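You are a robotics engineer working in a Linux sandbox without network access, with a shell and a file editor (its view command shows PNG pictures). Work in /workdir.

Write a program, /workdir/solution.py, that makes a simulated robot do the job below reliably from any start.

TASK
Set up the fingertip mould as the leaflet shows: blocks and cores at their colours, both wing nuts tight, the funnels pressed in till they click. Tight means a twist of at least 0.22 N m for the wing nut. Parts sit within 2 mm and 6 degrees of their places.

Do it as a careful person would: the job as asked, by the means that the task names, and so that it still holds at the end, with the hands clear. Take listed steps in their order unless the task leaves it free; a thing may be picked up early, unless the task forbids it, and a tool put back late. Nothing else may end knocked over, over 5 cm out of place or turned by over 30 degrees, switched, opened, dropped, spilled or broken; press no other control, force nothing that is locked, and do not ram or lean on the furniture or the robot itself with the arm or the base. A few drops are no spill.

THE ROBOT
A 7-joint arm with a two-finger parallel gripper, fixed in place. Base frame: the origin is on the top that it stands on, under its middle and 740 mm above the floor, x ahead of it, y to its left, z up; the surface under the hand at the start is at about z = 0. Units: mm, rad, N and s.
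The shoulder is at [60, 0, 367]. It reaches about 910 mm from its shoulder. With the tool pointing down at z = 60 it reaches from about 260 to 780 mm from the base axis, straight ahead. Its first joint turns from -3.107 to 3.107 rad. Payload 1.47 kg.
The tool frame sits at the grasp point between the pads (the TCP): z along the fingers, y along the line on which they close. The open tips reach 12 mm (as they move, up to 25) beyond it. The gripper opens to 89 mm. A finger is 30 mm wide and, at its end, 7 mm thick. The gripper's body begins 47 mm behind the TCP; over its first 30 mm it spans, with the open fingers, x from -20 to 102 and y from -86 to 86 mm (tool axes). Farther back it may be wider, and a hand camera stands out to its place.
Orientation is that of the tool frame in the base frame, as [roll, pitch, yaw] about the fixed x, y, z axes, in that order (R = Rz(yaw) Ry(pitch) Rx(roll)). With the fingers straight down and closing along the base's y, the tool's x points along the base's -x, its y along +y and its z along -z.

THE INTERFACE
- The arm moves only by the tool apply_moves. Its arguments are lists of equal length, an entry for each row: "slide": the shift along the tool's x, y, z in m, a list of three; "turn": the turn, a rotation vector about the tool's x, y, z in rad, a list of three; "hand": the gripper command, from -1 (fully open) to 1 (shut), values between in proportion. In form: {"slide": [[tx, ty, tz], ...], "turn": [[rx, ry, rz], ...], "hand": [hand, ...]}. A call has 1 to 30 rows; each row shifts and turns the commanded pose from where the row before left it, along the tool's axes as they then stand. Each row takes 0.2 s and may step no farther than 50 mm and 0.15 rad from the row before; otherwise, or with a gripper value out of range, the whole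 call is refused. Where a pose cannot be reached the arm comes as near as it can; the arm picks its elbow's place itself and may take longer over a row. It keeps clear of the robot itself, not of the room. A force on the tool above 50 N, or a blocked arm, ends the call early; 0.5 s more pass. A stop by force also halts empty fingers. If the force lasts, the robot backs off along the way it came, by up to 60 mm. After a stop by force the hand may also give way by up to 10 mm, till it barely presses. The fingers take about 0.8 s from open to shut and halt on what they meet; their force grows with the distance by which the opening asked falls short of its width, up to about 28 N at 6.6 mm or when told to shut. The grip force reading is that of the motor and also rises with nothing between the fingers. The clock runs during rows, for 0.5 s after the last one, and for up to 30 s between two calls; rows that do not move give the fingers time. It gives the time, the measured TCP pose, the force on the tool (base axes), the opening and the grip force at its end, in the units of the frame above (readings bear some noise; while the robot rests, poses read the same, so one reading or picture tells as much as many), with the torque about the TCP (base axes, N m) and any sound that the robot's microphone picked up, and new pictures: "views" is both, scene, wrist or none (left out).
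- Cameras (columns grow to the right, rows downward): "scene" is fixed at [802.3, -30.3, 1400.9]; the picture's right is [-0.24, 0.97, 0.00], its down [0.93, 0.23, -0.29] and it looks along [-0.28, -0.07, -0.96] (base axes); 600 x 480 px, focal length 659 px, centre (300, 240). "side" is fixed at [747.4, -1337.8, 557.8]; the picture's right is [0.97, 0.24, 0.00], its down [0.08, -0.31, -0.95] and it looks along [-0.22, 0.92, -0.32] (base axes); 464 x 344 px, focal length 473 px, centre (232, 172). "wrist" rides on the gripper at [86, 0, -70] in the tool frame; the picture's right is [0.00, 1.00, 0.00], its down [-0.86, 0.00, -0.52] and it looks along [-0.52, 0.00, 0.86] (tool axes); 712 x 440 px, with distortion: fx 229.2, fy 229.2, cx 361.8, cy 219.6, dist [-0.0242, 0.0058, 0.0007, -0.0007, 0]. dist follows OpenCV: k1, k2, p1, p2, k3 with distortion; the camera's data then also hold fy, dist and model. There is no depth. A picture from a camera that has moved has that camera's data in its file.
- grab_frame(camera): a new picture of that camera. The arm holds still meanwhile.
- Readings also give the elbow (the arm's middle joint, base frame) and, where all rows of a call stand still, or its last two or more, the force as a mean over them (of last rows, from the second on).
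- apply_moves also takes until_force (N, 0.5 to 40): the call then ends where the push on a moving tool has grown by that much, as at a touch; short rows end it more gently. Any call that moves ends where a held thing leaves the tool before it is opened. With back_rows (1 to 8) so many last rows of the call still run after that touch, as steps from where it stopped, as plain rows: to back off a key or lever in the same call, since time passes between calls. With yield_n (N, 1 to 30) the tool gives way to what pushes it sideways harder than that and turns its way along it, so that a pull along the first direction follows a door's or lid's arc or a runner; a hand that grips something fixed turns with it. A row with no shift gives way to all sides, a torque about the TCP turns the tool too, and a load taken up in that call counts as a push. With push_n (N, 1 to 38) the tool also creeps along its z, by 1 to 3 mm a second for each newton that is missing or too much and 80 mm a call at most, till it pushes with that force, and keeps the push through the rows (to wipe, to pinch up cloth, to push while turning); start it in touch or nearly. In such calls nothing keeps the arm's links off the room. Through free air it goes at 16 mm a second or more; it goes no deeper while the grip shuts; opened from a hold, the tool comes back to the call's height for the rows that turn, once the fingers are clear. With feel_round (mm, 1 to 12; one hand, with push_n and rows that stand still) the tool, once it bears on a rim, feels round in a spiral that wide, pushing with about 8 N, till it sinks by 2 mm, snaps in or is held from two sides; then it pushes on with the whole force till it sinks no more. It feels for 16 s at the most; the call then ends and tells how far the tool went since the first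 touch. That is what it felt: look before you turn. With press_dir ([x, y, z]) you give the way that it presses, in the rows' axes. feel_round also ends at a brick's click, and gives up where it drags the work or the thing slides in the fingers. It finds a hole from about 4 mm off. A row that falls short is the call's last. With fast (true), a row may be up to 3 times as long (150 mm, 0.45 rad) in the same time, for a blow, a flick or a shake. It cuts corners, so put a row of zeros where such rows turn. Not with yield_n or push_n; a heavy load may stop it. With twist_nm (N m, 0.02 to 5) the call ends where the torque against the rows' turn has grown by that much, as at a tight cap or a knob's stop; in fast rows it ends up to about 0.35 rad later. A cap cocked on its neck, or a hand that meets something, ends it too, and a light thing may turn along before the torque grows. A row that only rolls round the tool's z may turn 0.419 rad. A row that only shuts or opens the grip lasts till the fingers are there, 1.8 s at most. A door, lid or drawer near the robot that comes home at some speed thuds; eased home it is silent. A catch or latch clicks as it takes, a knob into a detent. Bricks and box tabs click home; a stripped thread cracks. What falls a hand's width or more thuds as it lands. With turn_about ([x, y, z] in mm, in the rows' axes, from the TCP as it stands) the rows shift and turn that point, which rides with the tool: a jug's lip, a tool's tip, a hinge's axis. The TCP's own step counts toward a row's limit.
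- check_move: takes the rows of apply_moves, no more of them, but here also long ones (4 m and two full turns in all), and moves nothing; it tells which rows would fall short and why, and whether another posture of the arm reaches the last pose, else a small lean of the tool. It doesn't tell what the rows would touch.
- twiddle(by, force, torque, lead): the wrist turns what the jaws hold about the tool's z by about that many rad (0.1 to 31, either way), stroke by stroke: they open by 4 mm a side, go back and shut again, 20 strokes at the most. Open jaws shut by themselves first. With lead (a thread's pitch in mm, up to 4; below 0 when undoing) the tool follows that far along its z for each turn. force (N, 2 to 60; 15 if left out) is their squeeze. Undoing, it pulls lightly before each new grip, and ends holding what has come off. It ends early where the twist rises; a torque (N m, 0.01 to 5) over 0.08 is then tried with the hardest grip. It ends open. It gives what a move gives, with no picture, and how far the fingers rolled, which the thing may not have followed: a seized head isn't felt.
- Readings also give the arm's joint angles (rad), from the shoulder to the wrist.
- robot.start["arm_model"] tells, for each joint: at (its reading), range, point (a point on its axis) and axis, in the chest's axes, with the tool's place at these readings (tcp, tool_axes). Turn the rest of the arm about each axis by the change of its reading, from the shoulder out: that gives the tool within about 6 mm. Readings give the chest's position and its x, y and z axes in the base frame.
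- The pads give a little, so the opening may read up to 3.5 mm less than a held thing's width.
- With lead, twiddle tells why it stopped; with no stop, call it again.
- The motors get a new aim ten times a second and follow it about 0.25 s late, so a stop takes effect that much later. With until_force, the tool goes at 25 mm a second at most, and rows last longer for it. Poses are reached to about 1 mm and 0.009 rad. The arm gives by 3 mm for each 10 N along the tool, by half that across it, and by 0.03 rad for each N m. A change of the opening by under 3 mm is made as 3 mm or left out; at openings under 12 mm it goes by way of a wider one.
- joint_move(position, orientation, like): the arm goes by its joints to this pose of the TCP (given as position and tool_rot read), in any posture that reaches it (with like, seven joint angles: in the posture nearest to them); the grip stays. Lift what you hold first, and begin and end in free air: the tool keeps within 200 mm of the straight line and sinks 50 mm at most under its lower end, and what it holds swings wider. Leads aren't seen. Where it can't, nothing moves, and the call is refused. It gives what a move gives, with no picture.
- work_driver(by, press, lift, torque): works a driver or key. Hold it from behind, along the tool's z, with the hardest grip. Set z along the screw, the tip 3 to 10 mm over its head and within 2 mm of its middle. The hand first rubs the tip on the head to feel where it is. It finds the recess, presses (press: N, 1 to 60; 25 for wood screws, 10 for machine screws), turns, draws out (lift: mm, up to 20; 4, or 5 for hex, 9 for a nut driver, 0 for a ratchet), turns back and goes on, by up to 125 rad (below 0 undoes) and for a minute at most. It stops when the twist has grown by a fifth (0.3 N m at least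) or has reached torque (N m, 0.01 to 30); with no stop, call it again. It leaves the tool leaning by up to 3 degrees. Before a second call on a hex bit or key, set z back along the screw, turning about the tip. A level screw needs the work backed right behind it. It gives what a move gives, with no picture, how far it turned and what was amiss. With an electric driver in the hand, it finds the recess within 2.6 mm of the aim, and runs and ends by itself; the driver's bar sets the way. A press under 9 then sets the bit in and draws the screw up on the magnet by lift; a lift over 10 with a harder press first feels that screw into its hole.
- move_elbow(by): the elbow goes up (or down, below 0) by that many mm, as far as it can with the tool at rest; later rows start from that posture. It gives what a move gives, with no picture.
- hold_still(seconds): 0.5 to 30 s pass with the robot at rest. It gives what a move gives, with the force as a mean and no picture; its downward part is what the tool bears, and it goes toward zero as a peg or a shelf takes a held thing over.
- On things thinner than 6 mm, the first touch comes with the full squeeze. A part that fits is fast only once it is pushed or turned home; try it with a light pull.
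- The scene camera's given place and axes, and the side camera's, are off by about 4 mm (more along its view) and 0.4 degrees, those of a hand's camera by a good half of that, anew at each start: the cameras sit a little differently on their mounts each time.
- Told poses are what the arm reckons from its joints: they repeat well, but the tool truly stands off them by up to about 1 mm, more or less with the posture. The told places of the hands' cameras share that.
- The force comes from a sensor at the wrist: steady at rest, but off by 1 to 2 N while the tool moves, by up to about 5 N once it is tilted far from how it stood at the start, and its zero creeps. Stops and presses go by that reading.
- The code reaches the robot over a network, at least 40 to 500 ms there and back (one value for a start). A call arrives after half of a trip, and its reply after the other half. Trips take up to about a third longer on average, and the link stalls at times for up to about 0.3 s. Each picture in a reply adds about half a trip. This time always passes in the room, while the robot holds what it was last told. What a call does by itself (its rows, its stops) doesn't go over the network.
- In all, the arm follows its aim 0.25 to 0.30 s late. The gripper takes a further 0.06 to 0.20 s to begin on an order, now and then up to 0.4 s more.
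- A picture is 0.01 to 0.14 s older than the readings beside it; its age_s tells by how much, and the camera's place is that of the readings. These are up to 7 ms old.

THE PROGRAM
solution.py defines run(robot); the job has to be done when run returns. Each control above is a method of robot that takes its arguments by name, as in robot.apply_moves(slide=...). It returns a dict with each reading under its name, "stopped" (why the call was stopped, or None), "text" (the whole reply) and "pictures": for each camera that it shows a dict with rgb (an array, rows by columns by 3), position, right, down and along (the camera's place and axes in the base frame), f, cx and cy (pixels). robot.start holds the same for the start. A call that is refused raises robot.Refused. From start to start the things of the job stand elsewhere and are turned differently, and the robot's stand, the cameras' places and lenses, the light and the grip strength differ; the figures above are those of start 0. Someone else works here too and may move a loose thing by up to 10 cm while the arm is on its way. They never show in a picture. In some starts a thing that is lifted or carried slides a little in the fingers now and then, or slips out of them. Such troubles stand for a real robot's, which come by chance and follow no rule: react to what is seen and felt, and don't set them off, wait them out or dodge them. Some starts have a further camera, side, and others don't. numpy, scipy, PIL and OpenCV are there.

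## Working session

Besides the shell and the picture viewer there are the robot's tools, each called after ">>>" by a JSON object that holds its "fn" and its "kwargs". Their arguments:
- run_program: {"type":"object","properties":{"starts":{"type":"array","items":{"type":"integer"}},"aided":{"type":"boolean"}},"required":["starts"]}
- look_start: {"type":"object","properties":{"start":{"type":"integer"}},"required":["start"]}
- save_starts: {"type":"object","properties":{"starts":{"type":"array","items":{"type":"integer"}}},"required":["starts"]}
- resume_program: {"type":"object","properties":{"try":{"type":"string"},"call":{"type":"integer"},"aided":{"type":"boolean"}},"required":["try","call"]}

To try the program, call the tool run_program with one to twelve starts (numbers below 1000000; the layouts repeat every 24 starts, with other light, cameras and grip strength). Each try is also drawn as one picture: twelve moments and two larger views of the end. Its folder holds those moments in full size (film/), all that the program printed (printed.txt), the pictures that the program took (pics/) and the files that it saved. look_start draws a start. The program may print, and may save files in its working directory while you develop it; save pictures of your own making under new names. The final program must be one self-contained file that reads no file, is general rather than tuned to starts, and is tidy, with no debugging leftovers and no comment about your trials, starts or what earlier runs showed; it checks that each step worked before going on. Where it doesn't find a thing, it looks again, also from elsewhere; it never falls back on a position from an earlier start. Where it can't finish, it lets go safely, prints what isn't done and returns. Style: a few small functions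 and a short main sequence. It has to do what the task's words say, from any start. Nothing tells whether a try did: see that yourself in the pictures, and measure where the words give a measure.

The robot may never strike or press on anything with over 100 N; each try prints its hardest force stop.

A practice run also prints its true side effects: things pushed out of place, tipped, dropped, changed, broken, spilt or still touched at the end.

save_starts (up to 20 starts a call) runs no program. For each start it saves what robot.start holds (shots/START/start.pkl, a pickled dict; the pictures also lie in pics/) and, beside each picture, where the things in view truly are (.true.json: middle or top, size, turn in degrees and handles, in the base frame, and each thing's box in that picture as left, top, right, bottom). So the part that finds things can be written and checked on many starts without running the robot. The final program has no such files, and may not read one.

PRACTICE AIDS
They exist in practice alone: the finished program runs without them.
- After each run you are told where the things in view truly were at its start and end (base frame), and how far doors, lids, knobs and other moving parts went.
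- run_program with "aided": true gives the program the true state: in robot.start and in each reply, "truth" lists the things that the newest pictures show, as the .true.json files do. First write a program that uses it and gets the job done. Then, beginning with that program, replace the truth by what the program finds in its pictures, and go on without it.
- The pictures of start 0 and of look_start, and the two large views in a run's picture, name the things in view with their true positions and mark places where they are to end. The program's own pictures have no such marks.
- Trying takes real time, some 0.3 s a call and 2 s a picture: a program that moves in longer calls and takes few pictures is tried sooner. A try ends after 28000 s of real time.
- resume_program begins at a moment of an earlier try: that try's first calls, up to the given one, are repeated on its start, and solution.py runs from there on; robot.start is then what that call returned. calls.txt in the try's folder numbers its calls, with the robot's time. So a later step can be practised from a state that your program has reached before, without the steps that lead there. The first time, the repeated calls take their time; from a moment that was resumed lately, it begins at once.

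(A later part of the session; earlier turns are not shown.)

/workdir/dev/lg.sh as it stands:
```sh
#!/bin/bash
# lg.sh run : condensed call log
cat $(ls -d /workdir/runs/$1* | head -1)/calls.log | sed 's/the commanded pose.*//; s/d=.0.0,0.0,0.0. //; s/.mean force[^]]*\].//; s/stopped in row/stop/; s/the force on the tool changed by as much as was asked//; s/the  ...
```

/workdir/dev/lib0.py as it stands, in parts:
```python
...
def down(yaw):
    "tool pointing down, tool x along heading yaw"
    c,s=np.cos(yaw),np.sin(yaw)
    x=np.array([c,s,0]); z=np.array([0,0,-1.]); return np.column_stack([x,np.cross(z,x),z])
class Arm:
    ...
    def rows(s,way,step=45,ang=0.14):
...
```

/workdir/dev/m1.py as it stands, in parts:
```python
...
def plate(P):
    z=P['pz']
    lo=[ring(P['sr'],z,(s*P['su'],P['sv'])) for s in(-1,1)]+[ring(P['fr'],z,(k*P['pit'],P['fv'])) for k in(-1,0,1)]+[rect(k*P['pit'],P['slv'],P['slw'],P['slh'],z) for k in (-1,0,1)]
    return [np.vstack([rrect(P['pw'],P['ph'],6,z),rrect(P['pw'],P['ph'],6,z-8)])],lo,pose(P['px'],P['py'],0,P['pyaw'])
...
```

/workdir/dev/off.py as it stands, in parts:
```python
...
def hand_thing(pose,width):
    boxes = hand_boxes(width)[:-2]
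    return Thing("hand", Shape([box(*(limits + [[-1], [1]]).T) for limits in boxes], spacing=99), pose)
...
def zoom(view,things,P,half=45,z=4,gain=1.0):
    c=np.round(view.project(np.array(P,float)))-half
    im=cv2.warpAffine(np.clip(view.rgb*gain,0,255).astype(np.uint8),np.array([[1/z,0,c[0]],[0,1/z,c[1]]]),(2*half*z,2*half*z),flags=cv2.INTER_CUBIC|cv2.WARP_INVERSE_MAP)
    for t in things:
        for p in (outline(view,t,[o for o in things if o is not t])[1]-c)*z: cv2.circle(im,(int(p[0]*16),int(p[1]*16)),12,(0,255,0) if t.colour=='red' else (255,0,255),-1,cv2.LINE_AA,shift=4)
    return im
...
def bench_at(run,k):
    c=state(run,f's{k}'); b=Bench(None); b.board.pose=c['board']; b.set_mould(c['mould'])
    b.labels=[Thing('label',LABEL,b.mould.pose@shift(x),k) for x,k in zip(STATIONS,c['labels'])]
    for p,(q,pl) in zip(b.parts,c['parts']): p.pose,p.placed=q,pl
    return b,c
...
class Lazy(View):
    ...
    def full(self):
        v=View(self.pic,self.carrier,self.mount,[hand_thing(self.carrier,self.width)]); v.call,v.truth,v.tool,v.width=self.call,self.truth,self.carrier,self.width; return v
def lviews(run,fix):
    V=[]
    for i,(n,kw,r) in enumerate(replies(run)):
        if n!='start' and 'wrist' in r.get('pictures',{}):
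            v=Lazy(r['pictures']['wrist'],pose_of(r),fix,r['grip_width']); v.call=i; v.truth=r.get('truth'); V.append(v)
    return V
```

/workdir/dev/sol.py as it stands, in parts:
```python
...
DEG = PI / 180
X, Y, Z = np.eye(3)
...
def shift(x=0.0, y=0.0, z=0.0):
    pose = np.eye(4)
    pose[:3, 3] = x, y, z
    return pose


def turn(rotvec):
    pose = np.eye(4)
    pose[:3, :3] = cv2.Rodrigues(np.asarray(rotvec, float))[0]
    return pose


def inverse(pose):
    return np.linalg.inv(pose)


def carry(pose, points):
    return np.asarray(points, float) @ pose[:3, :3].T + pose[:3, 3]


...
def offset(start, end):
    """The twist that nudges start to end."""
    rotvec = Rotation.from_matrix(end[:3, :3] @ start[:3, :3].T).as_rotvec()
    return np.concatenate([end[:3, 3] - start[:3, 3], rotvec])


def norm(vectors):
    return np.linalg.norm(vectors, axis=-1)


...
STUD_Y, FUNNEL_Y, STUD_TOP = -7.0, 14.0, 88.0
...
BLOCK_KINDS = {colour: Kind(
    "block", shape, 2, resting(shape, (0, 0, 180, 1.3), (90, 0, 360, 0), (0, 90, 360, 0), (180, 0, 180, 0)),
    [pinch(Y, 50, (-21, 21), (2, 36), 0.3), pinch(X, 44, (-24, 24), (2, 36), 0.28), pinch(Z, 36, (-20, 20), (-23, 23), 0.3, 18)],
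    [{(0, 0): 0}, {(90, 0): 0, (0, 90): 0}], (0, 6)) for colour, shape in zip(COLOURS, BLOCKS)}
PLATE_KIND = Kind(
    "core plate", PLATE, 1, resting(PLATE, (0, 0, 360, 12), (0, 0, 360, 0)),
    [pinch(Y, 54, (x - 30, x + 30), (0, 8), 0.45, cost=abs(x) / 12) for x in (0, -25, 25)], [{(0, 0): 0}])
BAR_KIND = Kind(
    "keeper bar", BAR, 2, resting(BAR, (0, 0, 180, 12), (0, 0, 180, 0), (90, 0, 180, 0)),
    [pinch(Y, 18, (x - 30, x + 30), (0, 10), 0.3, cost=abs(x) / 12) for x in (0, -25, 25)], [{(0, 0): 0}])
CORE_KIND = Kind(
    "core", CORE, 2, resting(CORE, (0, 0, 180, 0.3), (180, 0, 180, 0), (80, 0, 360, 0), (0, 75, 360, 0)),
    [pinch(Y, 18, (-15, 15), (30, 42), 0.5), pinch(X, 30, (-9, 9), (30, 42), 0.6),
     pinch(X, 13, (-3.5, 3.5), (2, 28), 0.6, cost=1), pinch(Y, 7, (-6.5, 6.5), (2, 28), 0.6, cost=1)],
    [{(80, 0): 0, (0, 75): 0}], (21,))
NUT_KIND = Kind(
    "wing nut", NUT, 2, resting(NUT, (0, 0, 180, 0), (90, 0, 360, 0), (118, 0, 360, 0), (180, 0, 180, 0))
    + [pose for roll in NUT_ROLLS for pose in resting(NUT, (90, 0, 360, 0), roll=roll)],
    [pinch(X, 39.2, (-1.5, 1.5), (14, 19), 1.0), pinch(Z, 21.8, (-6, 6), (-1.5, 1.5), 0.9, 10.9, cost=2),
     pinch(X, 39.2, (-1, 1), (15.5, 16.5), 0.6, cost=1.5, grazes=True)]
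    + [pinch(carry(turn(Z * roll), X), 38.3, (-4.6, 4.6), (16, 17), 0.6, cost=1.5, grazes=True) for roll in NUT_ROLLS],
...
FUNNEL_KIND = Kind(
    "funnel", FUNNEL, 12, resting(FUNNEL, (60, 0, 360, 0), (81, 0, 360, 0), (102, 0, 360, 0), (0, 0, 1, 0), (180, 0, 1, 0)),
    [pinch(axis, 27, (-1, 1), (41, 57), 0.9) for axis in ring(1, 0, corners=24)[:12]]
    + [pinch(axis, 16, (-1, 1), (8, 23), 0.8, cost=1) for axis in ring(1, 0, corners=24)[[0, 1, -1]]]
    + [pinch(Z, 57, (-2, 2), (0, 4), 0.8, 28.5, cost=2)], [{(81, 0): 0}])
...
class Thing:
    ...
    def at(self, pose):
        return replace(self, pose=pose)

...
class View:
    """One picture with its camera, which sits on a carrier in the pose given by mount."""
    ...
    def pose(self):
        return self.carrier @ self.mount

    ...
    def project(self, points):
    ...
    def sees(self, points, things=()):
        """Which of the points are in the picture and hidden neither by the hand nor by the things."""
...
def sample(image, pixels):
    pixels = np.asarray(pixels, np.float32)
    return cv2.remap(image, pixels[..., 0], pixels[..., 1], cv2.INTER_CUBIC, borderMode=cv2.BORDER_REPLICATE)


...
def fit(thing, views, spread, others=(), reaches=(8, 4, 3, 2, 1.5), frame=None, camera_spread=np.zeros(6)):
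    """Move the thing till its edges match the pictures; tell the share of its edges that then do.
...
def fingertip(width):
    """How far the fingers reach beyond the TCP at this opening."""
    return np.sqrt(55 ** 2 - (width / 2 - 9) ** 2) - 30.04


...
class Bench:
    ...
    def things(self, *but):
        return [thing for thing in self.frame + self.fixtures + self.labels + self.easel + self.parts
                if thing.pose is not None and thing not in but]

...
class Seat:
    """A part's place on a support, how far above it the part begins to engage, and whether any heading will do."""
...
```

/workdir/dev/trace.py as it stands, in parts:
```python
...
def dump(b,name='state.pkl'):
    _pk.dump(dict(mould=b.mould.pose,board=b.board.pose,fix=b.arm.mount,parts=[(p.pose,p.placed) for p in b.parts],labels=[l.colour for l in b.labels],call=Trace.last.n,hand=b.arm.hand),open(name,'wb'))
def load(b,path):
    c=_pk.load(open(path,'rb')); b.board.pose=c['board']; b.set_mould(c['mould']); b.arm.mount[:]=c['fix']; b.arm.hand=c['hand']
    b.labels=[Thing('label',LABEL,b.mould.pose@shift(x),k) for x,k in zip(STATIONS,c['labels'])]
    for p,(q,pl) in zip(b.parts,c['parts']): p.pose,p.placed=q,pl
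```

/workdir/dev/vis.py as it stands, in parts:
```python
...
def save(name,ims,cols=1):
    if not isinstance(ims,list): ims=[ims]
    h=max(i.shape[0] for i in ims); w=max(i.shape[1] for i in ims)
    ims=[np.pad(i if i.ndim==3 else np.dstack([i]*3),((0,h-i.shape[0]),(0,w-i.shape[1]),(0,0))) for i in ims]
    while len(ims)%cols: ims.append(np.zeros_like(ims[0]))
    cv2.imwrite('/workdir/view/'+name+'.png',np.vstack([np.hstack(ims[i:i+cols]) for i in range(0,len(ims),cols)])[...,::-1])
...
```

```bash
cd /workdir/dev; cat src/4_kinematics.py | sed -n 1,210p | grep -v '^\s*$' | head -215; cat t10.py t11.py
```

```text
# -------------------------------------------------------------------------------- kinematics
UPPER_ARM, FOREARM, WRIST = np.array([52.5, 0, 293]), np.array([-77.5, 0, 342.5]), np.array([-76, 0, 247])
FULL_WIDTH, CAMERA = 88.9, np.array([86.0, 0, -70])
def spin(axis, angles):
    """Rotation matrices about y (axis 1) or z (axis 2) for an array of angles."""
    i, j = (2, 0) if axis == 1 else (0, 1)
    matrices = np.zeros(np.shape(angles) + (3, 3))
    matrices[..., axis, axis] = 1
    matrices[..., i, i] = matrices[..., j, j] = np.cos(angles)
    matrices[..., j, i] = np.sin(angles)
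    matrices[..., i, j] = -matrices[..., j, i]
    return matrices
class Kinematics:
    def __init__(self, start):
        self.shoulder = np.add(start["chest position"], start["arm_model"]["point"][1])
        self.low, self.high = np.array(start["arm_model"]["range"]).T
        self.refused = []
    def forward(self, joints):
        """Elbow, wrist and tool pose for joint angles (one set or many)."""
        q = np.moveaxis(np.asarray(joints, float), -1, 0)
        upper = spin(2, q[0]) @ spin(1, q[1]) @ spin(2, q[2])
        fore = upper @ spin(1, q[3])
        last = fore @ spin(2, q[4]) @ spin(1, q[5])
        elbow = self.shoulder + upper @ UPPER_ARM
        wrist = elbow + fore @ FOREARM
        tool = np.tile(np.eye(4), q[0].shape + (1, 1))
        tool[..., :3, :3], tool[..., :3, 3] = last @ spin(2, q[6] + PI), wrist + last @ WRIST
        return elbow, wrist, tool
    def postures(self, tool, rolls=np.linspace(-3.0, 3.0, 61)):
        """All sets of joint angles that reach the pose with one of these angles of the last joint."""
        q7, branch = np.tile(rolls, 2), np.repeat([1, -1], len(rolls))
        last = tool[:3, :3] @ spin(2, -q7 - PI)
        line = tool[:3, 3] - last @ WRIST - self.shoulder
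        a, b = norm(UPPER_ARM), norm(FOREARM)
        bend = (norm(line) ** 2 - a * a - b * b) / (2 * a * b)
        q4 = np.arccos(np.clip(bend, -1, 1)) + np.arcsin(UPPER_ARM[0] / a) - np.arcsin(FOREARM[0] / b)
        own_line, own_axis = unit(UPPER_ARM + spin(1, q4) @ FOREARM), spin(1, q4)[:, :, 2]
        line = unit(line)
        x, _, z = np.einsum("nij,ni->jn", last, line)
        cone = (own_line * own_axis).sum(1) / np.hypot(x, z)
        q6 = wrap(np.arctan2(-x, z) + branch * np.arccos(np.clip(cone, -1, 1)))
        fifth = last @ spin(1, -q6)
        def triad(along, axis):
            normal = unit(np.cross(axis, along))
            return np.stack([along, normal, np.cross(along, normal)], -1)
        upper = triad(line, fifth[:, :, 2]) @ triad(own_line, own_axis).swapaxes(1, 2)
        roll = (upper @ spin(1, q4)).swapaxes(1, 2) @ fifth
        joints = np.column_stack([np.arctan2(upper[:, 1, 2], upper[:, 0, 2]), np.arccos(np.clip(upper[:, 2, 2], -1, 1)),
                                  np.arctan2(upper[:, 2, 1], -upper[:, 2, 0]), q4,
                                  np.arctan2(roll[:, 1, 0], roll[:, 0, 0]), q6, q7])
        joints = joints[(abs(bend) < 1) & (abs(cone) < 1)]
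        mirrored = joints * [1, -1, 1, 1, 1, 1, 1]
        mirrored[:, [0, 2]] = wrap(mirrored[:, [0, 2]] + PI)
        joints = np.vstack([joints, mirrored])
        return joints[(self.slack(joints) > 0.02).all(1)]
    def slack(self, joints):
        """How far each joint is from its ends; the elbow's end is where the forearm comes near the shoulder."""
        slack = np.minimum(joints - self.low, self.high - joints)
        fold = np.interp(joints[..., 2], [0.5, 1.0, 1.6, 2.3], [3.05, 2.82, 2.75, 2.68]) - joints[..., 3]
        for refused in self.refused:
            fold = np.minimum(fold, norm((joints - refused)[..., 1:]) - 0.1)
        slack[..., 3] = np.minimum(slack[..., 3], fold)
        return slack
    def raised(self, joints, height):
        """The posture nearest to this one in which the tool is moved straight up to that height, if it is lower."""
        tool = self.forward(joints)[2]
        postures = self.postures(shift(z=max(0, height - tool[2, 3])) @ tool, joints[6] + np.linspace(-0.4, 0.4, 17))
        return min(postures, key=lambda posture: norm(posture - joints), default=joints)
    def strain(self, joints):
        """How awkward postures are: near the joints' ends, stretched out, or with a low or twisted elbow."""
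        _, q2, q3, q4, q5, _, _ = np.moveaxis(joints, -1, 0)
        return ((np.maximum(0, 1 - self.slack(joints) / 0.3) ** 2).sum(-1) + 1.5 * np.maximum(0, 1 - (q4 - 0.4) / 0.45) ** 2
                + 0.4 * q3 ** 2 + 0.15 * q5 ** 2 + 0.3 * np.maximum(0, -q2) ** 2)
def fingertip(width):
    """How far the fingers reach beyond the TCP at this opening."""
    return np.sqrt(55 ** 2 - (width / 2 - 9) ** 2) - 30.04
def hand_boxes(width):
    """The hand as boxes (lowest corner, highest corner) in the tool's frame; the fingers' ends come first."""
    y, z = width / 2, fingertip(width)
    side = np.array([[[-15, y, z - 12], [15, y + 8, z]],
                     [[-15, y, z - 38], [15, y + 12, z - 12]],
                     [[-12, y, z - 52], [12, y + 24, z - 38]],
                     [[-18, 0, -100], [18, y + 40, z - 52]]])
    other_side = side.copy()
    other_side[:, :, 1] = -side[:, ::-1, 1]
    body = [[[-20, -50, -77], [20, 50, -47]], [[-38, -56, -150], [38, 56, -77]], [[20, -24, -105], [103, 24, -58]]]
    return np.concatenate([np.stack([side, other_side], 1).reshape(-1, 2, 3), body])
def box_distances(points, boxes):
    """For each box, how far the nearest of the points is from it (below 0: inside)."""
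    if len(points) == 0:
        return np.full(len(boxes), np.inf)
    outside = np.maximum(boxes[:, :1] - points, points - boxes[:, 1:])
    return (norm(np.maximum(outside, 0)) + np.minimum(outside.max(2), 0)).min(1)
class Space:
    """The free space between the table and some things, for the arm with its hand and load."""
    def __init__(self, kinematics, things, load=None):
        self.kinematics, self.load = kinematics, load
        self.points = np.vstack([thing.cloud for thing in things])
        self.tree = cKDTree(self.points)
    def near(self, place, radius):
        return self.points[norm(self.points - place) < radius]
    def posture(self, tools, start=None):
        """The cost of the best posture in which the arm can go through these poses, and its joints at the last."""
        joints, costs = None, 0.0
        for tool in tools:
            postures = self.kinematics.postures(tool)
            if len(postures) == 0:
                return np.inf, None
            room = self.arm_room(postures)
            strain = self.kinematics.strain(postures) + np.where(room > 0, np.maximum(0, 1 - room / 35) ** 2 * 2, np.inf)
            if joints is not None:
                steps = norm(postures[:, None] - joints)
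                strain = strain + (costs + np.where(steps < 0.9, steps ** 2, np.inf)).min(1)
            joints, costs = postures, strain
        if start is not None:
            costs = costs + 0.1 * len(tools) * norm(joints - start)
        return costs.min() / len(tools), joints[costs.argmin()] if costs.min() < np.inf else None
    def gaps(self, tool, boxes):
        """For each of the boxes in the tool's frame, the distance to the nearest thing (exact up to 30)."""
        local = carry(inverse(tool), self.points)
        near = ((local > boxes[:, 0].min(0) - 30) & (local < boxes[:, 1].max(0) + 30)).all(1)
        return box_distances(local[near], boxes)
    @staticmethod
    def heights(tool, boxes):
        return tool[2, 3] + np.minimum(*np.moveaxis(boxes * tool[2, :3], 1, 0)).sum(1)
    def arm_room(self, joints):
        """How far the arm's links keep from the things and the table, for one posture or many."""
        elbow, wrist, tool = self.kinematics.forward(joints)
        flange = tool[..., :3, 3] - 175 * tool[..., :3, 2]
        head = tool[..., :3, 3] - 240 * tool[..., :3, 2]
        balls = np.stack([0.7 * elbow + 0.3 * self.kinematics.shoulder, elbow, 0.67 * elbow + 0.33 * wrist,
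                          0.33 * elbow + 0.67 * wrist, wrist, head, flange], -2)
        return (np.minimum(self.tree.query(balls)[0], balls[..., 2]) - [70, 80, 70, 70, 72, 58, 48]).min(-1)
    def hand_room(self, tool, width):
        """The least clearance of the hand and its load in this pose."""
        bodies = [(tool, hand_boxes(width))] + ([(tool @ self.load.pose, self.load.shape.boxes)] if self.load else [])
        return min(min(self.gaps(pose, boxes).min(), self.heights(pose, boxes).min()) for pose, boxes in bodies)
    def room(self, joints, width):
        """The least clearance of arm, hand and load in this posture."""
        return min(self.arm_room(joints) + 10, self.hand_room(self.kinematics.forward(joints)[2], width),
                   23 + 300 * self.kinematics.slack(joints)[3])
    def route(self, start, goal, width, margin=22.0):
        """Postures between which the joints can turn evenly from start to goal, or None."""
        ends = [(end, min(margin, self.room(end, width) - 3)) for end in (start, goal)]
        if ends[1][1] < -2:
            return None
        def free(a, b):
            steps = np.linspace(a, b, int(abs(b - a)[:6].max() / 0.035 + abs(b - a)[6] / 0.15) + 3)[1:-1]
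            order = np.argsort(np.arange(len(steps)) * 0.618 % 1)
            return all(self.room(q, width) > min([margin] + [room + 40 * abs(q - end).max() for end, room in ends])
                       for q in steps[order])
        if free(start, goal):
            return [goal]
        for height in (70, 100, 130, 170, 220):
            path = [start, self.kinematics.raised(start, height), self.kinematics.raised(goal, height), goal]
            if all(free(a, b) for a, b in zip(path, path[1:])):
                return self.shorten(path, free)
        random, trees = np.random.default_rng(0), [[[start]], [[goal]]]
        for attempt in range(300):
            spread = 0.15 + attempt / 300
            via = start + (goal - start) * random.uniform() + random.normal(0, spread, 7) * [1, 1, 1, 1, 0.5, 1, 0.5]
            via = np.clip(via - [0, 0.15, 0, 0.15, 0, 0, 0], self.kinematics.low + 0.1, self.kinematics.high - 0.1)
            if self.room(via, width) < margin:
                continue
            paths = [min(tree, key=lambda path: norm(path[-1] - via)) for tree in trees]
            joined = [free(path[-1], via) for path in paths]
            if all(joined):
                return self.shorten(paths[0] + [via] + paths[1][::-1], free)
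            for tree, path, ok in zip(trees, paths, joined):
                tree += [path + [via]] * ok
        return None
    @staticmethod
    def shorten(path, free):
        short, i = [], 0
        while i < len(path) - 1:
            i = next(j for j in range(len(path) - 1, i, -1) if j == i + 1 or free(path[i], path[j]))
            short.append(path[i])
        return short
"dataset of in-hand looks: pick look + later looks"
from off import *
import os
names={'block':'cavity block','core':'finger core','plate':'core plate','bar':'keeper bar','nut':'wing nut','funnel':'pouring funnel'}
out=[]
for d in sorted(glob.glob('/workdir/runs/03[1-3]_*')+glob.glob('/workdir/runs/04[1-9]_*')):
    run=os.path.basename(d)
    if not os.path.exists(d+'/s1.pkl'): continue
    R=replies(run); F=fits(run); fix=state(run,'s1')['fix']; last=None; cur=None
    steps=sorted((state(run,f's{k}')['call'],k) for k in range(1,60) if os.path.exists(d+f'/s{k}.pkl'))
    for i,(n,name,p0,p1,q) in enumerate(F):
        if name!='load': last=name; pose=p1; lastn=n; continue
        if i+1<len(F) and F[i+1][1]=='load' and F[i+1][0]==n:
            r=R[n][2]; T=pose_of(r)
            first=F[i-1][1]!='load' and R[n-1][1].get('hand',[0])[-1]==1 and R[n-2][1].get('until_force')==6
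            if first: cur=dict(run=run,name=last,looks=[],step=max(k for c,k in steps if c<n),fix=fix,origin=pose); out.append(cur)
            if cur is None: continue
            tr=[t for t in r.get('truth',[]) if t['name']==names[cur['name'].split()[-1]]]
            tr=min(tr,key=lambda t:norm(np.array(t['centre'])-T[:3,3]),default=None)
            cur['looks'].append(dict(call=n,T=T,p0=p0,still=p1,qs=q,slid=F[i+1][3],ql=F[i+1][4],truth=tr,pic=r['pictures']['wrist'],width=r['grip_width']))
    print(run,len(out),flush=True)
pickle.dump(out,open('holds.pkl','wb'))
"split holds.pkl: crop-free, one file per kind"
import pickle
H=pickle.load(open('holds.pkl','rb'))
for k in ('block','core','plate','bar','nut','funnel'):
    pickle.dump([h for h in H if h['name'].split()[-1]==k and (k!='nut' or h['run'][:3]!='032')],open(f'holds_{k}.pkl','wb'))
```

```bash
cd /workdir/dev; cat > t9.py <<'E'
from off import *
run='041_start13'
b,c=bench_at(run,19)
V=[v for v in lviews(run,c['fix']) if 588<v.call<606]
print([v.call for v in V])
V=[v.full() for v in V[:4]]
f=b.funnels[2]; seat=Seat(b.plate, shift(60, FUNNEL_Y, 1.8), 6.2, True)
f.pose=b.plate.pose@seat.place
ims=[zoom(v,[f],f.middle,half=50,z=3) for v in V]
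ims+=[cv2.resize(cv2.getRectSubPix((v.masks['cream']*255).astype(np.uint8),(100,100),tuple(map(float,v.project(f.middle)))),(300,300))[...,None].repeat(3,2) for v in V]
vis.save('a',ims,4)
for v in V:
    for col in ('cream',None):
        s=f.at(f.pose); s.colour=col
        print(v.call,col,round(fit(s,[v],(1, 1, 0.8, 0.01, 0.01, 0.05),b.things(f)),2),s.middle-f.middle)
E
python3 t9.py
```

```text
[593, 595, 597, 599, 601, 603, 605]
593 cream 0.55 [-0.074 -0.303  0.599]
593 None 0.63 [-0.43  -0.637  0.376]
595 cream 0.51 [-0.191 -0.213  0.48 ]
595 None 0.86 [-0.069 -0.197  0.978]
597 cream 0.77 [-0.267 -0.161  1.096]
597 None 0.88 [-0.222 -0.215  1.096]
599 cream 0.18 [ 0.007 -0.726  0.332]
599 None 0.86 [ 0.395 -0.565  1.527]
```

View /workdir/view/a.png

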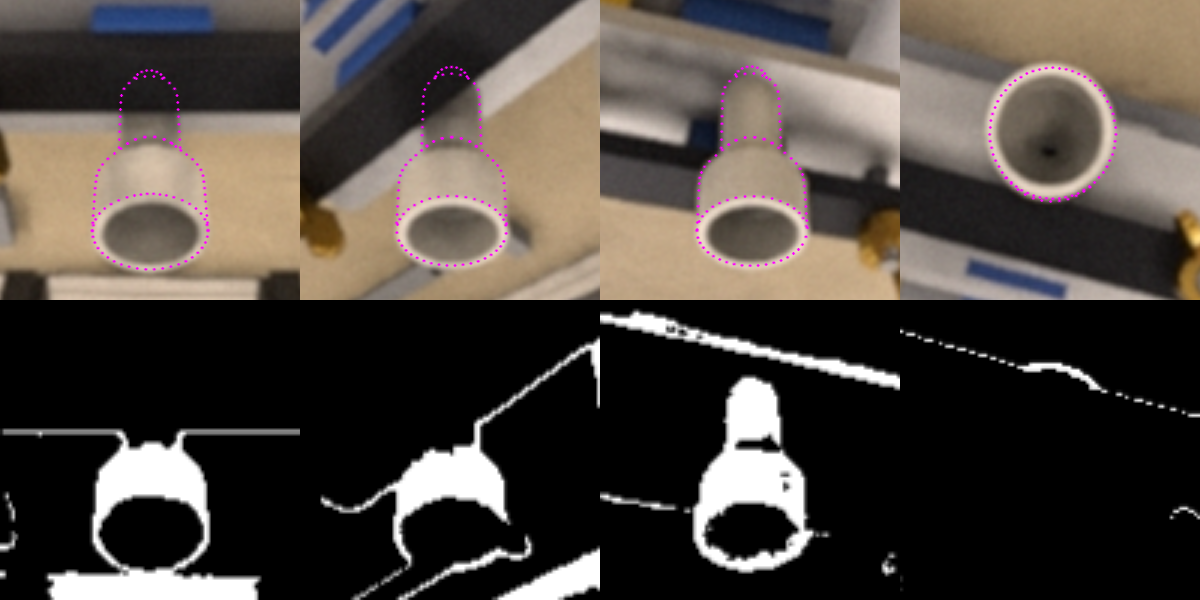

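```bash
cd /workdir/dev; cat > t9.py <<'E'
from off import *
run='041_start13'
b,c=bench_at(run,19)
V=[v.full() for v in lviews(run,c['fix']) if 592<v.call<600]
def ref(self):
    log=np.log(cv2.GaussianBlur(self.rgb, (0, 0), 0.6) + 4)
    spots = np.array([[x, y, 0] for x in range(150, 800, 12) for y in range(-650, 500, 12)], float)
    spots = sample(log, self.project(spots[self.sees(spots)])[None])[0]
    warmth = spots[:, 0] - spots[:, 2]
    spots, warmth = spots[spots[:, 1] > 4.2], warmth[spots[:, 1] > 4.2]
    levels = np.arange(-0.1, 0.7, 0.01)
    usual = levels[np.argmax((abs(warmth - levels[:, None]) < 0.04).sum(1) * (levels + 0.15) ** 2)]
    print(self.call,usual,np.median(spots[np.argsort(abs(warmth - usual))[:len(spots) // 8 + 1]], 0),np.histogram(warmth,np.arange(-.1,.7,.05))[0])
for v in V: ref(v)
vis.save('a',[cv2.resize(v.rgb.astype(np.uint8),None,fx=.8,fy=.8,interpolation=cv2.INTER_AREA) for v in V],2)
E
python3 t9.py
```

```text
593 0.3999999999999998 [5.294 5.14  4.894] [  3   6   7  58  98 184 510  80  63 817 298  11  10   5   6]
595 0.3999999999999998 [5.273 5.119 4.873] [  3   5   5  34  69 189 610  51  39 738 370   3   3   6   3]
597 0.3699999999999998 [5.306 5.159 4.935] [   0    1    3   57  144   55   55  232  451 1407   80    3    1    0    2]
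599 0.3999999999999998 [5.267 5.113 4.866] [   1    3    1   37  101   33   55   21   45 1131  354   11    1    3    1]
```

View /workdir/view/a.png

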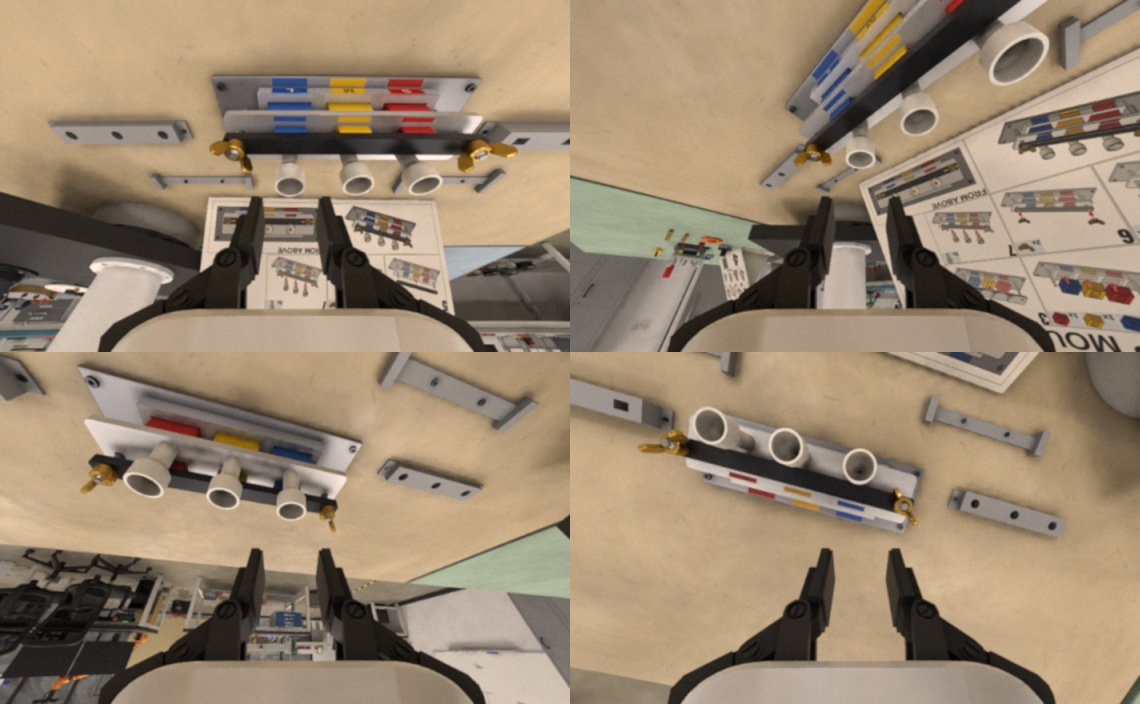

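```bash
cd /workdir/dev
cat > t14.py <<'E'
"in-hand slide hypotheses on holds_KIND.pkl"
from off import *
import sys
kinds={'core':CORE_KIND,'plate':PLATE_KIND,'bar':BAR_KIND,'nut':NUT_KIND,'funnel':FUNNEL_KIND}
cols={'plate':'grey','bar':'black','nut':'yellow','funnel':None}
def trial(h):
    nm=h['name'].split(); k=nm[-1]; col=cols.get(k,nm[0]); kind=kinds.get(k) or BLOCK_KINDS[col]
    b,c=bench_at(h['run'],h['step']); me=min((p for p in b.parts if p.name==h['name'] and p.pose is not None),key=lambda p:norm(p.pose[:3,3]-h['origin'][:3,3]),default=None)
    others=b.things(me); rows=[]; t0=None
    for j,l in enumerate(h['looks']):
        T=l['T']; tc=None if l['truth'] is None else carry(inverse(T),l['truth']['centre'])
        if j==0: t0=tc; continue
        v=View(l['pic'],T,h['fix'],[hand_thing(T,l['width'])])
        ref=T@inverse(h['looks'][0]['T'])@h['looks'][0]['still'] if j==1 else l['p0']
        frame=T@shift(z=fingertip(l['width'])-8); g=-Z@T[:3,:3]; down=frame@turn(Y*np.arctan2(g[0],g[2]))
        A,B,C=(Thing('load',kind.shape,l['p0'],col) for _ in range(3))
        q0=fit(A,[v],(0.15, 0.15, 0.15, 0.001, 0.001, 0.001),others,(3,2,1.5),frame)
        best=(0,None)
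        for s in (3,7,11,15,19):
            B=Thing('load',kind.shape,shift(*down[:3,2]*s)@l['p0'],col)
            q=fit(B,[v],(0.2,0.15,2,0.001,0.01,0.001),others,(4,3,2,1.5),down)
            if q>best[0]: best=(q,B)
        q1,B=best
        q2=fit(C,[v],[2, 0.2, 4, 0.01, 0.1, 0.01], others, (14, 6, 4, 3, 2, 1.5), frame)
        m0=carry(l['p0'],kind.shape.middle); R=down[:3,:3]
        rows.append((h['run'],h['name'],l['call'],q0,q1,q2,None if B is None else ((B.middle-m0)@R)[2],(C.middle-m0)@R,(offset(l['p0'],C.pose)[3:]@R/DEG)[1],None if tc is None or t0 is None else (tc-t0)@T[:3,:3].T@R,h['looks'][0]['qs']))
        t0=tc
    return rows
out=[]
for k in sys.argv[1:]:
    for h in pickle.load(open(f'holds_{k}.pkl','rb')): out+=trial(h)
pickle.dump(out,open('t14_'+sys.argv[1]+'.pkl','wb'))
for r in out:
    if r[9] is not None and norm(r[9])>2 or max(r[4],r[5])>r[3]+.1 or r[3]<.4:
        print(r[0][:3],r[0][9:],r[1][-6:],r[2],'first %.2f q %.2f %.2f %.2f'%(r[10],*r[3:6]),'g',r[6] and round(r[6],1),'free',r[7][[0,2]].round(1),round(r[8],1),'true',None if r[9] is None else r[9][[0,2]].round(0))
print(len(out))
E
(python3 t14.py core > /tmp/c.txt &  python3 t14.py block > /tmp/b.txt; wait); cat /tmp/c.txt /tmp/b.txt
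```

```text
032 1 d core 140 first 0.83 q 0.54 0.57 0.69 g -0.0 free [ 1.4 -0.5] 4.6 true [1. 0.]
032 1 w core 164 first 0.67 q 0.47 0.50 0.64 g 0.2 free [ 0.2 -0.6] -0.3 true [0. 0.]
032 1 e core 188 first 0.73 q 0.39 0.47 0.47 g -0.4 free [ 0.5 -1.4] -0.7 true [1. 0.]
032 2 d core 137 first 0.75 q 0.14 0.86 0.86 g 4.4 free [0.1 4.7] 1.2 true [1. 4.]
032 2 e core 186 first 0.59 q 0.14 0.83 0.82 g 3.3 free [-1.   4.9] 1.4 true [0. 4.]
032 20 w core 160 first 0.44 q 0.42 0.42 0.57 g 0.1 free [-1.3  1.2] 0.8 true [1. 0.]
032 20 e core 187 first 0.68 q 0.44 0.23 0.55 g 11.7 free [ 1.6 -0.2] -0.5 true [0. 0.]
032 4 d core 188 first 0.87 q 0.18 0.63 0.61 g 2.7 free [1.  1.4] 0.3 true [0. 3.]
032 4 e core 238 first 0.71 q 0.54 0.72 0.79 g -0.2 free [-1.4  1.6] 1.6 true [ 0. -0.]
032 9 d core 133 first 0.46 q 0.65 0.68 0.76 g 0.1 free [-0.9  1.1] 0.8 true [0. 0.]
033 20 d core 146 first 0.75 q 0.60 0.60 0.72 g 0.2 free [-1.9  2.5] 0.2 true [0. 0.]
033 20 w core 195 first 0.66 q 0.53 0.52 0.75 g 0.2 free [-1.1  1.2] 2.6 true [0. 0.]
033 20 w core 247 first 0.63 q 0.44 0.48 0.65 g -0.1 free [-2.6  1.7] -2.7 true [ 0. -1.]
033 20 w core 254 first 0.63 q 0.59 0.61 0.79 g -0.2 free [ 2.8 -2. ] 6.0 true [-0. -0.]
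033 20 w core 280 first 0.73 q 0.59 0.63 0.69 g -0.2 free [-2.3  1.4] -2.6 true [-0. -0.]
033 20 w core 335 first 0.91 q 0.57 0.55 0.81 g 0.1 free [-0.   0.4] 3.1 true [-1. -0.]
033 20 w core 371 first 0.75 q 0.31 0.37 0.81 g 2.2 free [-1.1  6.7] 6.3 true [-1. -0.]
033 20 w core 423 first 0.79 q 0.59 0.57 0.77 g 0.6 free [0.6 1. ] 4.5 true [ 0. -0.]
041 10 w core 188 first 0.66 q 0.49 0.52 0.61 g 1.0 free [1.  1.8] 4.0 true [-0.  3.]
041 11 w core 165 first 0.82 q 0.67 0.66 0.83 g 0.2 free [-0.4  1.6] 1.8 true [ 1. -0.]
041 11 e core 190 first 0.86 q 0.35 0.31 0.49 g 0.1 free [-0.1 -0.4] -3.0 true [-1. -0.]
041 13 d core 139 first 0.74 q 0.64 0.64 0.78 g 0.1 free [-1.7  1.9] 3.2 true [1. 0.]
041 13 w core 162 first 0.80 q 0.66 0.68 0.71 g 0.4 free [-0.7  1.9] 1.4 true [-2.  1.]
041 14 w core 171 first 0.79 q 0.15 0.83 0.80 g 4.0 free [-1.1  4.8] -0.6 true [-1.  3.]
041 14 e core 194 first 0.58 q 0.58 0.64 0.71 g -0.3 free [-0.8  0.9] 1.2 true [-1. -1.]
041 3 d core 225 first 0.74 q 0.55 0.56 0.80 g 0.1 free [-2.3  2.9] 1.6 true [0. 0.]
041 6 d core 261 first 0.64 q 0.61 0.60 0.73 g 0.1 free [-0.9  1.2] 2.6 true [-0. -0.]
041 7 d core 160 first 0.75 q 0.52 0.52 0.77 g 0.1 free [-0.9  1.9] 3.8 true [-0. -0.]
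73
032 12  block 36 first 0.87 q 0.15 0.83 0.91 g 5.7 free [0.9 5.2] 0.6 true [1. 5.]
032 12  block 89 first 0.81 q 0.17 0.51 0.40 g 3.6 free [0.9 2.6] 4.3 true [-2.  4.]
032 12  block 96 first 0.81 q 0.36 0.20 0.40 g 5.2 free [-0.1 -0.4] -0.9 true [-1. -0.]
032 4  block 76 first 0.83 q 0.17 0.55 0.33 g 19.0 free [ 2.5 -2.8] 6.9 true [ 3. 20.]
032 4  block 83 first 0.83 q 0.15 0.20 0.36 g 19.8 free [ 6.7 -0.3] 2.1 true [ 6. -6.]
032 4  block 89 first 0.83 q 0.36 0.27 0.35 g 7.3 free [0.9 2.7] 4.2 true [-0.  0.]
032 4  block 98 first 0.83 q 0.34 0.34 0.32 g -0.4 free [ 0.1 -0.5] 0.4 true [-1.  1.]
033 2  block 94 first 0.90 q 0.15 0.95 0.95 g 5.0 free [-0.  5.] -0.1 true [-0.  5.]
033 9  block 131 first 0.88 q 0.39 0.78 0.77 g 2.2 free [0.7 2.1] 3.8 true [1. 2.]
041 13  block 38 first 0.94 q 0.83 0.83 0.83 g 0.0 free [-0.1  0.1] -0.0 true [ 2. -0.]
041 13  block 64 first 0.91 q 0.88 0.87 0.88 g -0.4 free [ 0.2 -0.6] 0.4 true [ 0. -0.]
041 3  block 101 first 0.50 q 0.27 0.19 0.50 g 5.2 free [ 0.8 -0.2] 1.7 true [-1.  1.]
041 3  block 149 first 0.79 q 0.69 0.79 0.76 g -0.0 free [ 0.5 -0.3] -0.7 true [-0. -0.]
041 3  block 172 first 0.87 q 0.12 0.82 0.81 g 4.2 free [0.  4.1] -0.4 true [0. 4.]
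041 6  block 82 first 0.96 q 0.13 0.97 0.25 g 18.9 free [-2.5  2.5] -6.7 true [-0. 18.]
041 6  block 89 first 0.96 q 0.01 0.28 0.24 g 10.7 free [-1.4  4. ] -1.6 true [ 4. -5.]
041 6  block 96 first 0.96 q 0.23 0.26 0.25 g 4.8 free [-4.  -1.9] -1.7 true [1. 0.]
041 6  block 109 first 0.96 q 0.23 0.36 0.34 g 5.5 free [-0.5  3.6] -3.6 true [ 1. -1.]
041 7  block 46 first 0.87 q 0.16 0.73 0.78 g 2.6 free [-1.   2.9] -1.0 true [-1.  3.]
041 7  block 107 first 0.86 q 0.16 0.77 0.79 g 9.2 free [-0.5  9.5] 0.3 true [-1.  9.]
73
```

```bash
cd /workdir/dev; (python3 t14.py plate bar funnel > /tmp/c.txt &  python3 t14.py nut > /tmp/b.txt; wait); cat /tmp/c.txt /tmp/b.txt
```

```text
041 3  plate 200 first 0.98 q 0.28 0.81 0.85 g 4.9 free [-0.7  5.2] 0.3 true [-0.  5.]
041 6  plate 236 first 0.81 q 0.32 0.73 0.72 g 3.8 free [-0.2  3.8] -0.5 true [-0.  4.]
041 7 er bar 231 first 0.73 q 0.55 0.89 0.88 g 3.9 free [0.  3.2] 0.2 true [0. 2.]
032 2 funnel 569 first 0.92 q 0.39 0.64 0.94 g 8.8 free [ 1.1 -0.5] 5.0 true [1. 1.]
033 1 funnel 578 first 0.91 q 0.99 0.96 0.99 g -0.3 free [ 0.1 -0.5] 0.5 true [ 0. -0.]
033 1 funnel 675 first 0.91 q 0.97 0.69 0.98 g 7.0 free [ 0.  -0.5] 0.3 true [-0. -0.]
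041 13 funnel 491 first 0.76 q 0.88 0.47 0.88 g 6.6 free [ 0.1 -0.2] 0.8 true [-2.  1.]
041 13 funnel 535 first 0.72 q 0.84 0.81 0.86 g 0.2 free [-0.9  0.2] 0.0 true [1. 2.]
041 14 funnel 564 first 0.94 q 0.08 0.27 0.18 g 19.4 free [-1.5 -2.8] -2.3 true [4. 6.]
041 3 funnel 715 first 0.84 q 0.64 0.80 0.88 g 8.5 free [-0.2 -0.4] 1.7 true [-1. -0.]
041 3 funnel 722 first 0.84 q 0.72 0.92 0.93 g 0.3 free [ 0.3 -0.4] 1.8 true [ 1. -0.]
041 6 funnel 692 first 0.75 q 0.55 0.27 0.68 g 4.3 free [-2.7  1.5] 0.9 true [-1. -1.]
041 7 funnel 489 first 0.45 q 0.39 0.24 0.45 g 7.6 free [-0.4  0.4] -1.4 true [0. 0.]
93
033 1 ng nut 302 first 0.71 q 0.59 0.63 0.72 g 0.5 free [0.8 0.4] -2.9 true [-0. -1.]
033 9 ng nut 291 first 0.84 q 0.24 0.71 0.86 g -3.0 free [1.6 0. ] 1.8 true [ 1. -2.]
033 9 ng nut 365 first 0.77 q 0.69 0.80 0.78 g 0.4 free [ 0.9 -1. ] 2.4 true [-1.  0.]
033 9 ng nut 405 first 0.61 q 0.49 0.53 0.60 g 0.8 free [ 0.2 -0.8] 2.5 true [ 0. -1.]
033 9 ng nut 505 first 0.48 q 0.62 0.39 0.74 g 3.6 free [0.4 0.2] 1.5 true [ 0. -1.]
041 3 ng nut 329 first 0.77 q 0.67 0.74 0.83 g 2.8 free [0.4 1.9] -1.0 true [ 0. -0.]
041 3 ng nut 350 first 0.71 q 0.49 0.17 0.71 g 8.7 free [-0.7 -0.9] -0.1 true [ 0. -1.]
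041 3 ng nut 375 first 0.76 q 0.32 0.48 0.59 g -1.9 free [ 1.3 -0. ] 5.0 true [ 1. -1.]
041 5 ng nut 277 first 0.60 q 0.46 0.59 0.62 g 0.8 free [-0.1  0.6] -2.0 true [-0.  0.]
041 5 ng nut 309 first 0.72 q 0.61 0.62 0.77 g -0.3 free [-1.1 -3.1] 0.5 true [ 0. -0.]
041 6 ng nut 356 first 0.77 q 0.40 0.53 0.66 g -2.0 free [ 0.2 -2.9] 3.9 true [ 1. -2.]
041 6 ng nut 383 first 0.78 q 0.28 0.28 0.59 g -0.5 free [ 1.5 -0.8] 3.6 true [ 1. -4.]
041 7 ng nut 287 first 0.65 q 0.38 0.53 0.60 g 0.8 free [-0.3  0.4] -4.1 true [-1.  0.]
34
```

```bash
cd /workdir/dev; cat e8.py; ./lg.sh 033_start20 | sed -n '/^16[5-9] /,/^177 /p' | cut -c1-160 | head -30; cat t12.py; python3 t12.py 041 2>&1 | tail -12
```

```text
def run(robot):
    robot.start["pictures"]=robot.grab_frame(camera="wrist")["pictures"]; arm=Arm(robot); arm.hand=1.0; base=shift(303.1,79.6,80.0); base[:3,:3]=arm.pose[:3,:3]
    rng=np.random.default_rng(1); odd=0
    def state():
        arm.stay(views='wrist'); return [(t['centre'],t.get('tilt')) for t in arm.reply['truth'] if t['name'] in('core plate','finger core') and t['centre'][2]>40]
    for k in range(180):
        d=rng.normal(0,0.6,2)
        for z,step,f in ((22,6,12),(4,6,12),(0.3,1.5,8)):
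            t=shift(*d,z)@base; s=arm.move(t,step=step,until_force=f)
            e=arm.pose[:3,3]-t[:3,3]
            arm.aim=shift(*0.1*e)@arm.aim
            if s or norm(e)>2.6: odd+=1; print(k,z,d.round(1),e.round(1),arm.force,s and s[:45])
        if k%30==29:
            st=state(); print(k,st)
            if any(c[2]>49 for c,_ in st): break
        if odd>12: break
165 until_force=6 n=6 d=[0,0,40] h=-0.03 -> [490.1,357.2,58] [0.2,-0.6,0.5] [0.09,0.03,0] 46.0 
166 n=1 h=1.0 -> [490,357.2,57.6] [0.3,-0.5,0.8] [0.08,0.04,0] 30.0 []
167 n=1 h=1.0 -> [490,357.2,57.6] [0.2,-0.6,0.8] [0.09,0.03,-0.01] 30.0 []
  # fit load 0.85 [-0.7   0.02  0.47] [-0.04  0.26  0.03]
  # fit load 0.85 [-1.58 -0.02  1.62] [-0.02  0.49  0.08]
168 until_force=20 n=5 d=[-5.9,0,-44.6] h=1.0 -> [490.1,356.9,102.9] [0.3,-0.6,0.2] [0.09,0.03,0] 30.0 
169 joint  -> [490,357,129.5] [0.4,-0.5,0.2] [0.09,0.06,-0.01] 30.0 
170 joint  -> [303.2,78.8,125.4] [0.2,-0.4,0.2] [0.07,0.05,0] 30.0 
171 n=1 h=1.0 -> [303.7,79.1,125.7] [0.4,-0.5,0.3] [0.07,0.05,0] 30.0 []
  # fit load 0.78 [-0.   -0.    0.05] [-0. -0.  0.]
  # fit load 0.77 [-1.14 -0.07  1.51] [0.08 0.17 0.03]
  # fit core plate 0.88 [-0.49 -0.23  0.28] [0.03 0.02 0.16]
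172 n=1 d=[0.5,0.3,7.7] h=1.0 -> [303.2,79.8,118.3] [0.3,-0.4,0.5] [0.06,0.02,0.01] 30.0 
173 until_force=10.0 n=1 d=[0.7,0,5] h=1.0 -> [303.5,79.8,112.6] [0.3,-0.3,0.4] [0.05,0.03,-0.01] 30.0 
174 until_force=6.0 n=6 d=[1,0,7.9] h=1.0 -> [303.3,79.6,104.6] [0.4,-0.4,0.5] [0.05,0.04,0.01] 30.0 
175 until_force=12.0 n=4 d=[2.7,0,20.8] h=1.0 -> [303.1,79.1,84] [0.4,-0.1,0.5] [0.05,0.05,0] 30.0 
176 until_force=8.0 n=3 d=[0.5,0,4] h=1.0 -> [300.7,79.8,81.1] [-1.3,2,-0.1] [0.14,0.07,-0.01] 30.0 ["stop 3: ; 
177 n=1 h=0.1 -> [303,79.6,80.9] [0.2,-0.2,0.6] [0.02,0.02,0.01] 40.0 []
"rim hits per kind"
import glob,re,collections,sys
C=collections.Counter(); L=[]
for d in sorted(sum([glob.glob(f'/workdir/runs/{r}_*') for r in sys.argv[1:]],[])):
    name=None; q=[]; acc=False
    lines=open(d+'/calls.log').read().split('\n')
    for i,l in enumerate(lines):
        if '=====' in l: name=l.split()[-1]
        if '# plan ' in l: q=[]; acc=False
        if 'fit load' in l:
            q.append(float(l.split()[3]))
            if len(q)%2==0 and q[-2]+.12<q[-1]: acc=True
        if 'until_force=10.0' in l:
            fr='feel_round' in lines[i+2] or 'feel_round' in lines[i+1]
            C[name,acc,fr]+=1
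            if fr:
                m=re.search(r'first touch: (\[.*?\])',lines[i+1]+lines[i+2]); L.append((name,acc,d[-11:].split('/')[-1],l.split()[0],m and m.group(1)))
for k in sorted(C): print(k,C[k])
for l in sorted(L): print(*l)
core True 041_start11 192 [-1.7, 0.9, -22.1]
funnel False 041_start10 662 [-2.6, -1.6, -4.7]
funnel False 041_start13 493 [0.6, 0.4, -5.4]
funnel False 041_start14 653 [-0.5, -0.1, -5.2]
funnel False 041_start5 514 [-0.5, -0.8, -1.4]
funnel False 041_start5 577 [-0.7, 0.8, -0.1]
funnel False 041_start6 611 [-1.3, 2.8, -5.7]
funnel False 041_start6 654 [1.3, 2.4, -5.9]
funnel False 041_start7 558 [-2.6, 0.5, 0.3]
funnel False 041_start7 603 [1.0, -2.0, -6.1]
funnel True 041_start3 717 [2.8, -6.7, -0.2]
funnel True 041_start6 694 [-1.4, 4.2, -5.8]
```

```bash
cd /workdir/runs; ls -d 03[4-7]*; for d in 035* 036* 037*; do echo == $d; cut -c1-200 $d/printed.txt | head -14; done; cd ../dev; ./lg.sh 041_start11 | sed -n '/^190 /,/^196 /p' | cut -c1-250; grep "^192 \|^193 " ../runs/041_start11/calls.log | cut -c1-600
```

```text
034_start20
035_start20
036_start20
037_start20
== 035_start20
Traceback (most recent call last):
  File "solution.py", line 1673, in run
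    arm=Arm(robot); arm.hand=1.0; base=shift(303.1,79.6,80.0); base[:3,:3]=arm.pose[:3,:3]
  File "solution.py", line 821, in __init__
    self.mount = inverse(self.pose) @ camera_pose(robot.start["pictures"]["wrist"])
                                                  ~~~~~~~~~~~~~~~~~~~~~~~^^^^^^^^^
KeyError: 'wrist'
== 036_start20
14 [([303.0, 141.0, 43.0], 0), ([304.0, 81.0, 44.0], 0), ([310.0, 80.0, 48.0], 0)]
16 4 [-0.2  1.2] [1.8 0.4 1. ] [-0.8 -3.9  2.2] None
17 22 [0.4 0.4] [1.6 1.1 0.9] [ 0.5 -0.7  0.5] None
18 22 [-0.3 -1. ] [1.8 0.9 0.2] [0.6 0.2 0.6] None
19 0.3 [0.1 0.1] [ 1.7  0.8 -0.1] [ 0.5 -0.4  0.5] None
20 22 [-0.7 -0.4] [1.9 0.8 0.6] [1.  0.1 0.7] None
20 4 [-0.7 -0.4] [1.7 0.8 0. ] [ 0.5 -0.4  0.7] None
21 4 [-0.  -0.6] [ 1.7  1.2 -0.1] [ 0.5 -0.4  0.5] None
21 0.3 [-0.  -0.6] [1.8 0.7 0.1] [ 0.6 -0.4  0.5] None
22 22 [-0.1  0.1] [1.7 0.8 0.4] [ 0.4 -0.3  0.3] None
22 4 [-0.1  0.1] [1.8 1.  0.2] [ 0.2 -0.4  0.5] None
22 0.3 [-0.1  0.1] [1.7 1.  0.6] [ 0.5 -0.5  0.4] None
23 22 [ 0.  -0.3] [1.8 1.3 0.7] [ 0.4 -0.6  0.4] None
23 4 [ 0.  -0.3] [1.9 1.2 0.3] [ 0.5 -0.5  0.4] None
== 037_start20
12 4 [-1.6 -1.1] [3.3 1.7 5.2] [ 0.7 -1.8  2.4] stopped in row 4: the force on the tool passe
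12 0.3 [-1.6 -1.1] [2.9 1.  0.5] [4.6 2.3 2.8] None
18 4 [-0.3 -1. ] [2.1 0.9 1.7] [ 0.3 -0.8  0.7] stopped in row 3: the force on the tool passe
29 [([302.0, 140.0, 43.0], 0), ([302.0, 80.0, 44.0], 1), ([309.0, 80.0, 48.0], 0)]
51 0.3 [-0.1  0.4] [-2.4  0.7  0.3] [1.4 1.8 1.6] stopped in row 3: the force on the tool chang
52 22 [0.7 0.2] [-2.5  0.1 -0.7] [ 2.4  3.  -1.4] None
52 4 [0.7 0.2] [-2.9  0.2  0.5] [1.  3.1 1.8] None
54 0.3 [ 1.1 -0.1] [-3.1  0.3  0.2] [-2.7  5.1  5.3] None
55 0.3 [-0.4  0.1] [-1.3  0.2  0.7] [0.5 0.2 3. ] stopped in row 3: the force on the tool chang
56 22 [-0.1  0.5] [-0.6 -0.4 -7.1] [-0.8  0.3  4.7] stopped in row 4: the force on the tool chang
59 [([302.0, 80.0, 46.0], 2), ([309.0, 80.0, 48.0], 0)]
89 [([302.0, 81.0, 45.0], 0), ([309.0, 80.0, 48.0], 0)]
119 [([302.0, 79.0, 45.0], 0), ([310.0, 80.0, 48.0], 0)]
149 [([304.0, 80.0, 45.0], 0), ([311.0, 80.0, 48.0], 0)]
190 n=1 h=1.0 -> [441.2,11.5,116.3] [0.1,-0.3,0.1] [0.04,0.02,0] 29.5 []
  # fit load 0.35 [-0.02  0.05 -0.02] [-0. -0.  0.]
  # fit load 0.49 [-0.08  0.04 -0.38] [-0.09 -3.03 -0.02]
  # fit core plate 0.86 [-0.68  0.16  0.57] [ 0.04 -0.05  0.05]
191 n=1 d=[-1.9,0.4,7.9] h=1.0 t=[0,0.05,-0] -> [439.5,12.4,108.8] [0.2,-0.7,0.1] [0.11,0.04,0.01] 29.5 
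192 until_force=10.0 n=1 d=[-0.3,0,5] h=1.0 -> [439.6,12.6,103.2] [0.4,-0.5,0.2] [0.07,0.06,0.01] 29.5 
193 until_force=6.0 n=9 d=[-0.6,0,12] h=1.0 -> [439.7,12.7,100] [0.2,-0.5,0.9] [0.06,0.07,0.01] 29.5 ["stop 6: ; 
194 push_n=9 feel_round=3 press_dir=[-0.05,0,1] n=3 h=1.0 -> [438.4,13.6,77.9] [1.1,-0.7,1] [0.04,0.03,0.01] 29.5 [, 'the tool went since the first touch: [-1.7, 0.9, -22.1]', 'heard: thud, 
195 n=1 h=0.1 -> [438.2,13.8,77.7] [0.6,-0.6,-0.2] [0.09,0.09,0.02] 39.6 []
196 n=4 d=[0,0,-60] h=0.1 -> [436.3,15.4,137.5] [0,-0.3,0.2] [0.04,0.01,0.01] 39.6 
192 apply until_force=10.0 n=1 d=[-0.3,0.0,5.0] h=1.0 -> [439.6,12.6,103.2] [0.4,-0.5,0.2] [0.07,0.06,0.01] 29.5 
193 apply until_force=6.0 n=9 d=[-0.6,0.0,12.0] h=1.0 -> [439.7,12.7,100.0] [0.2,-0.5,0.9] [0.06,0.07,0.01] 29.5 ["stopped in row 6: the force on the tool changed by as much as was asked; the commanded pose now lies on the row's line, as far along as the tool got"]
```

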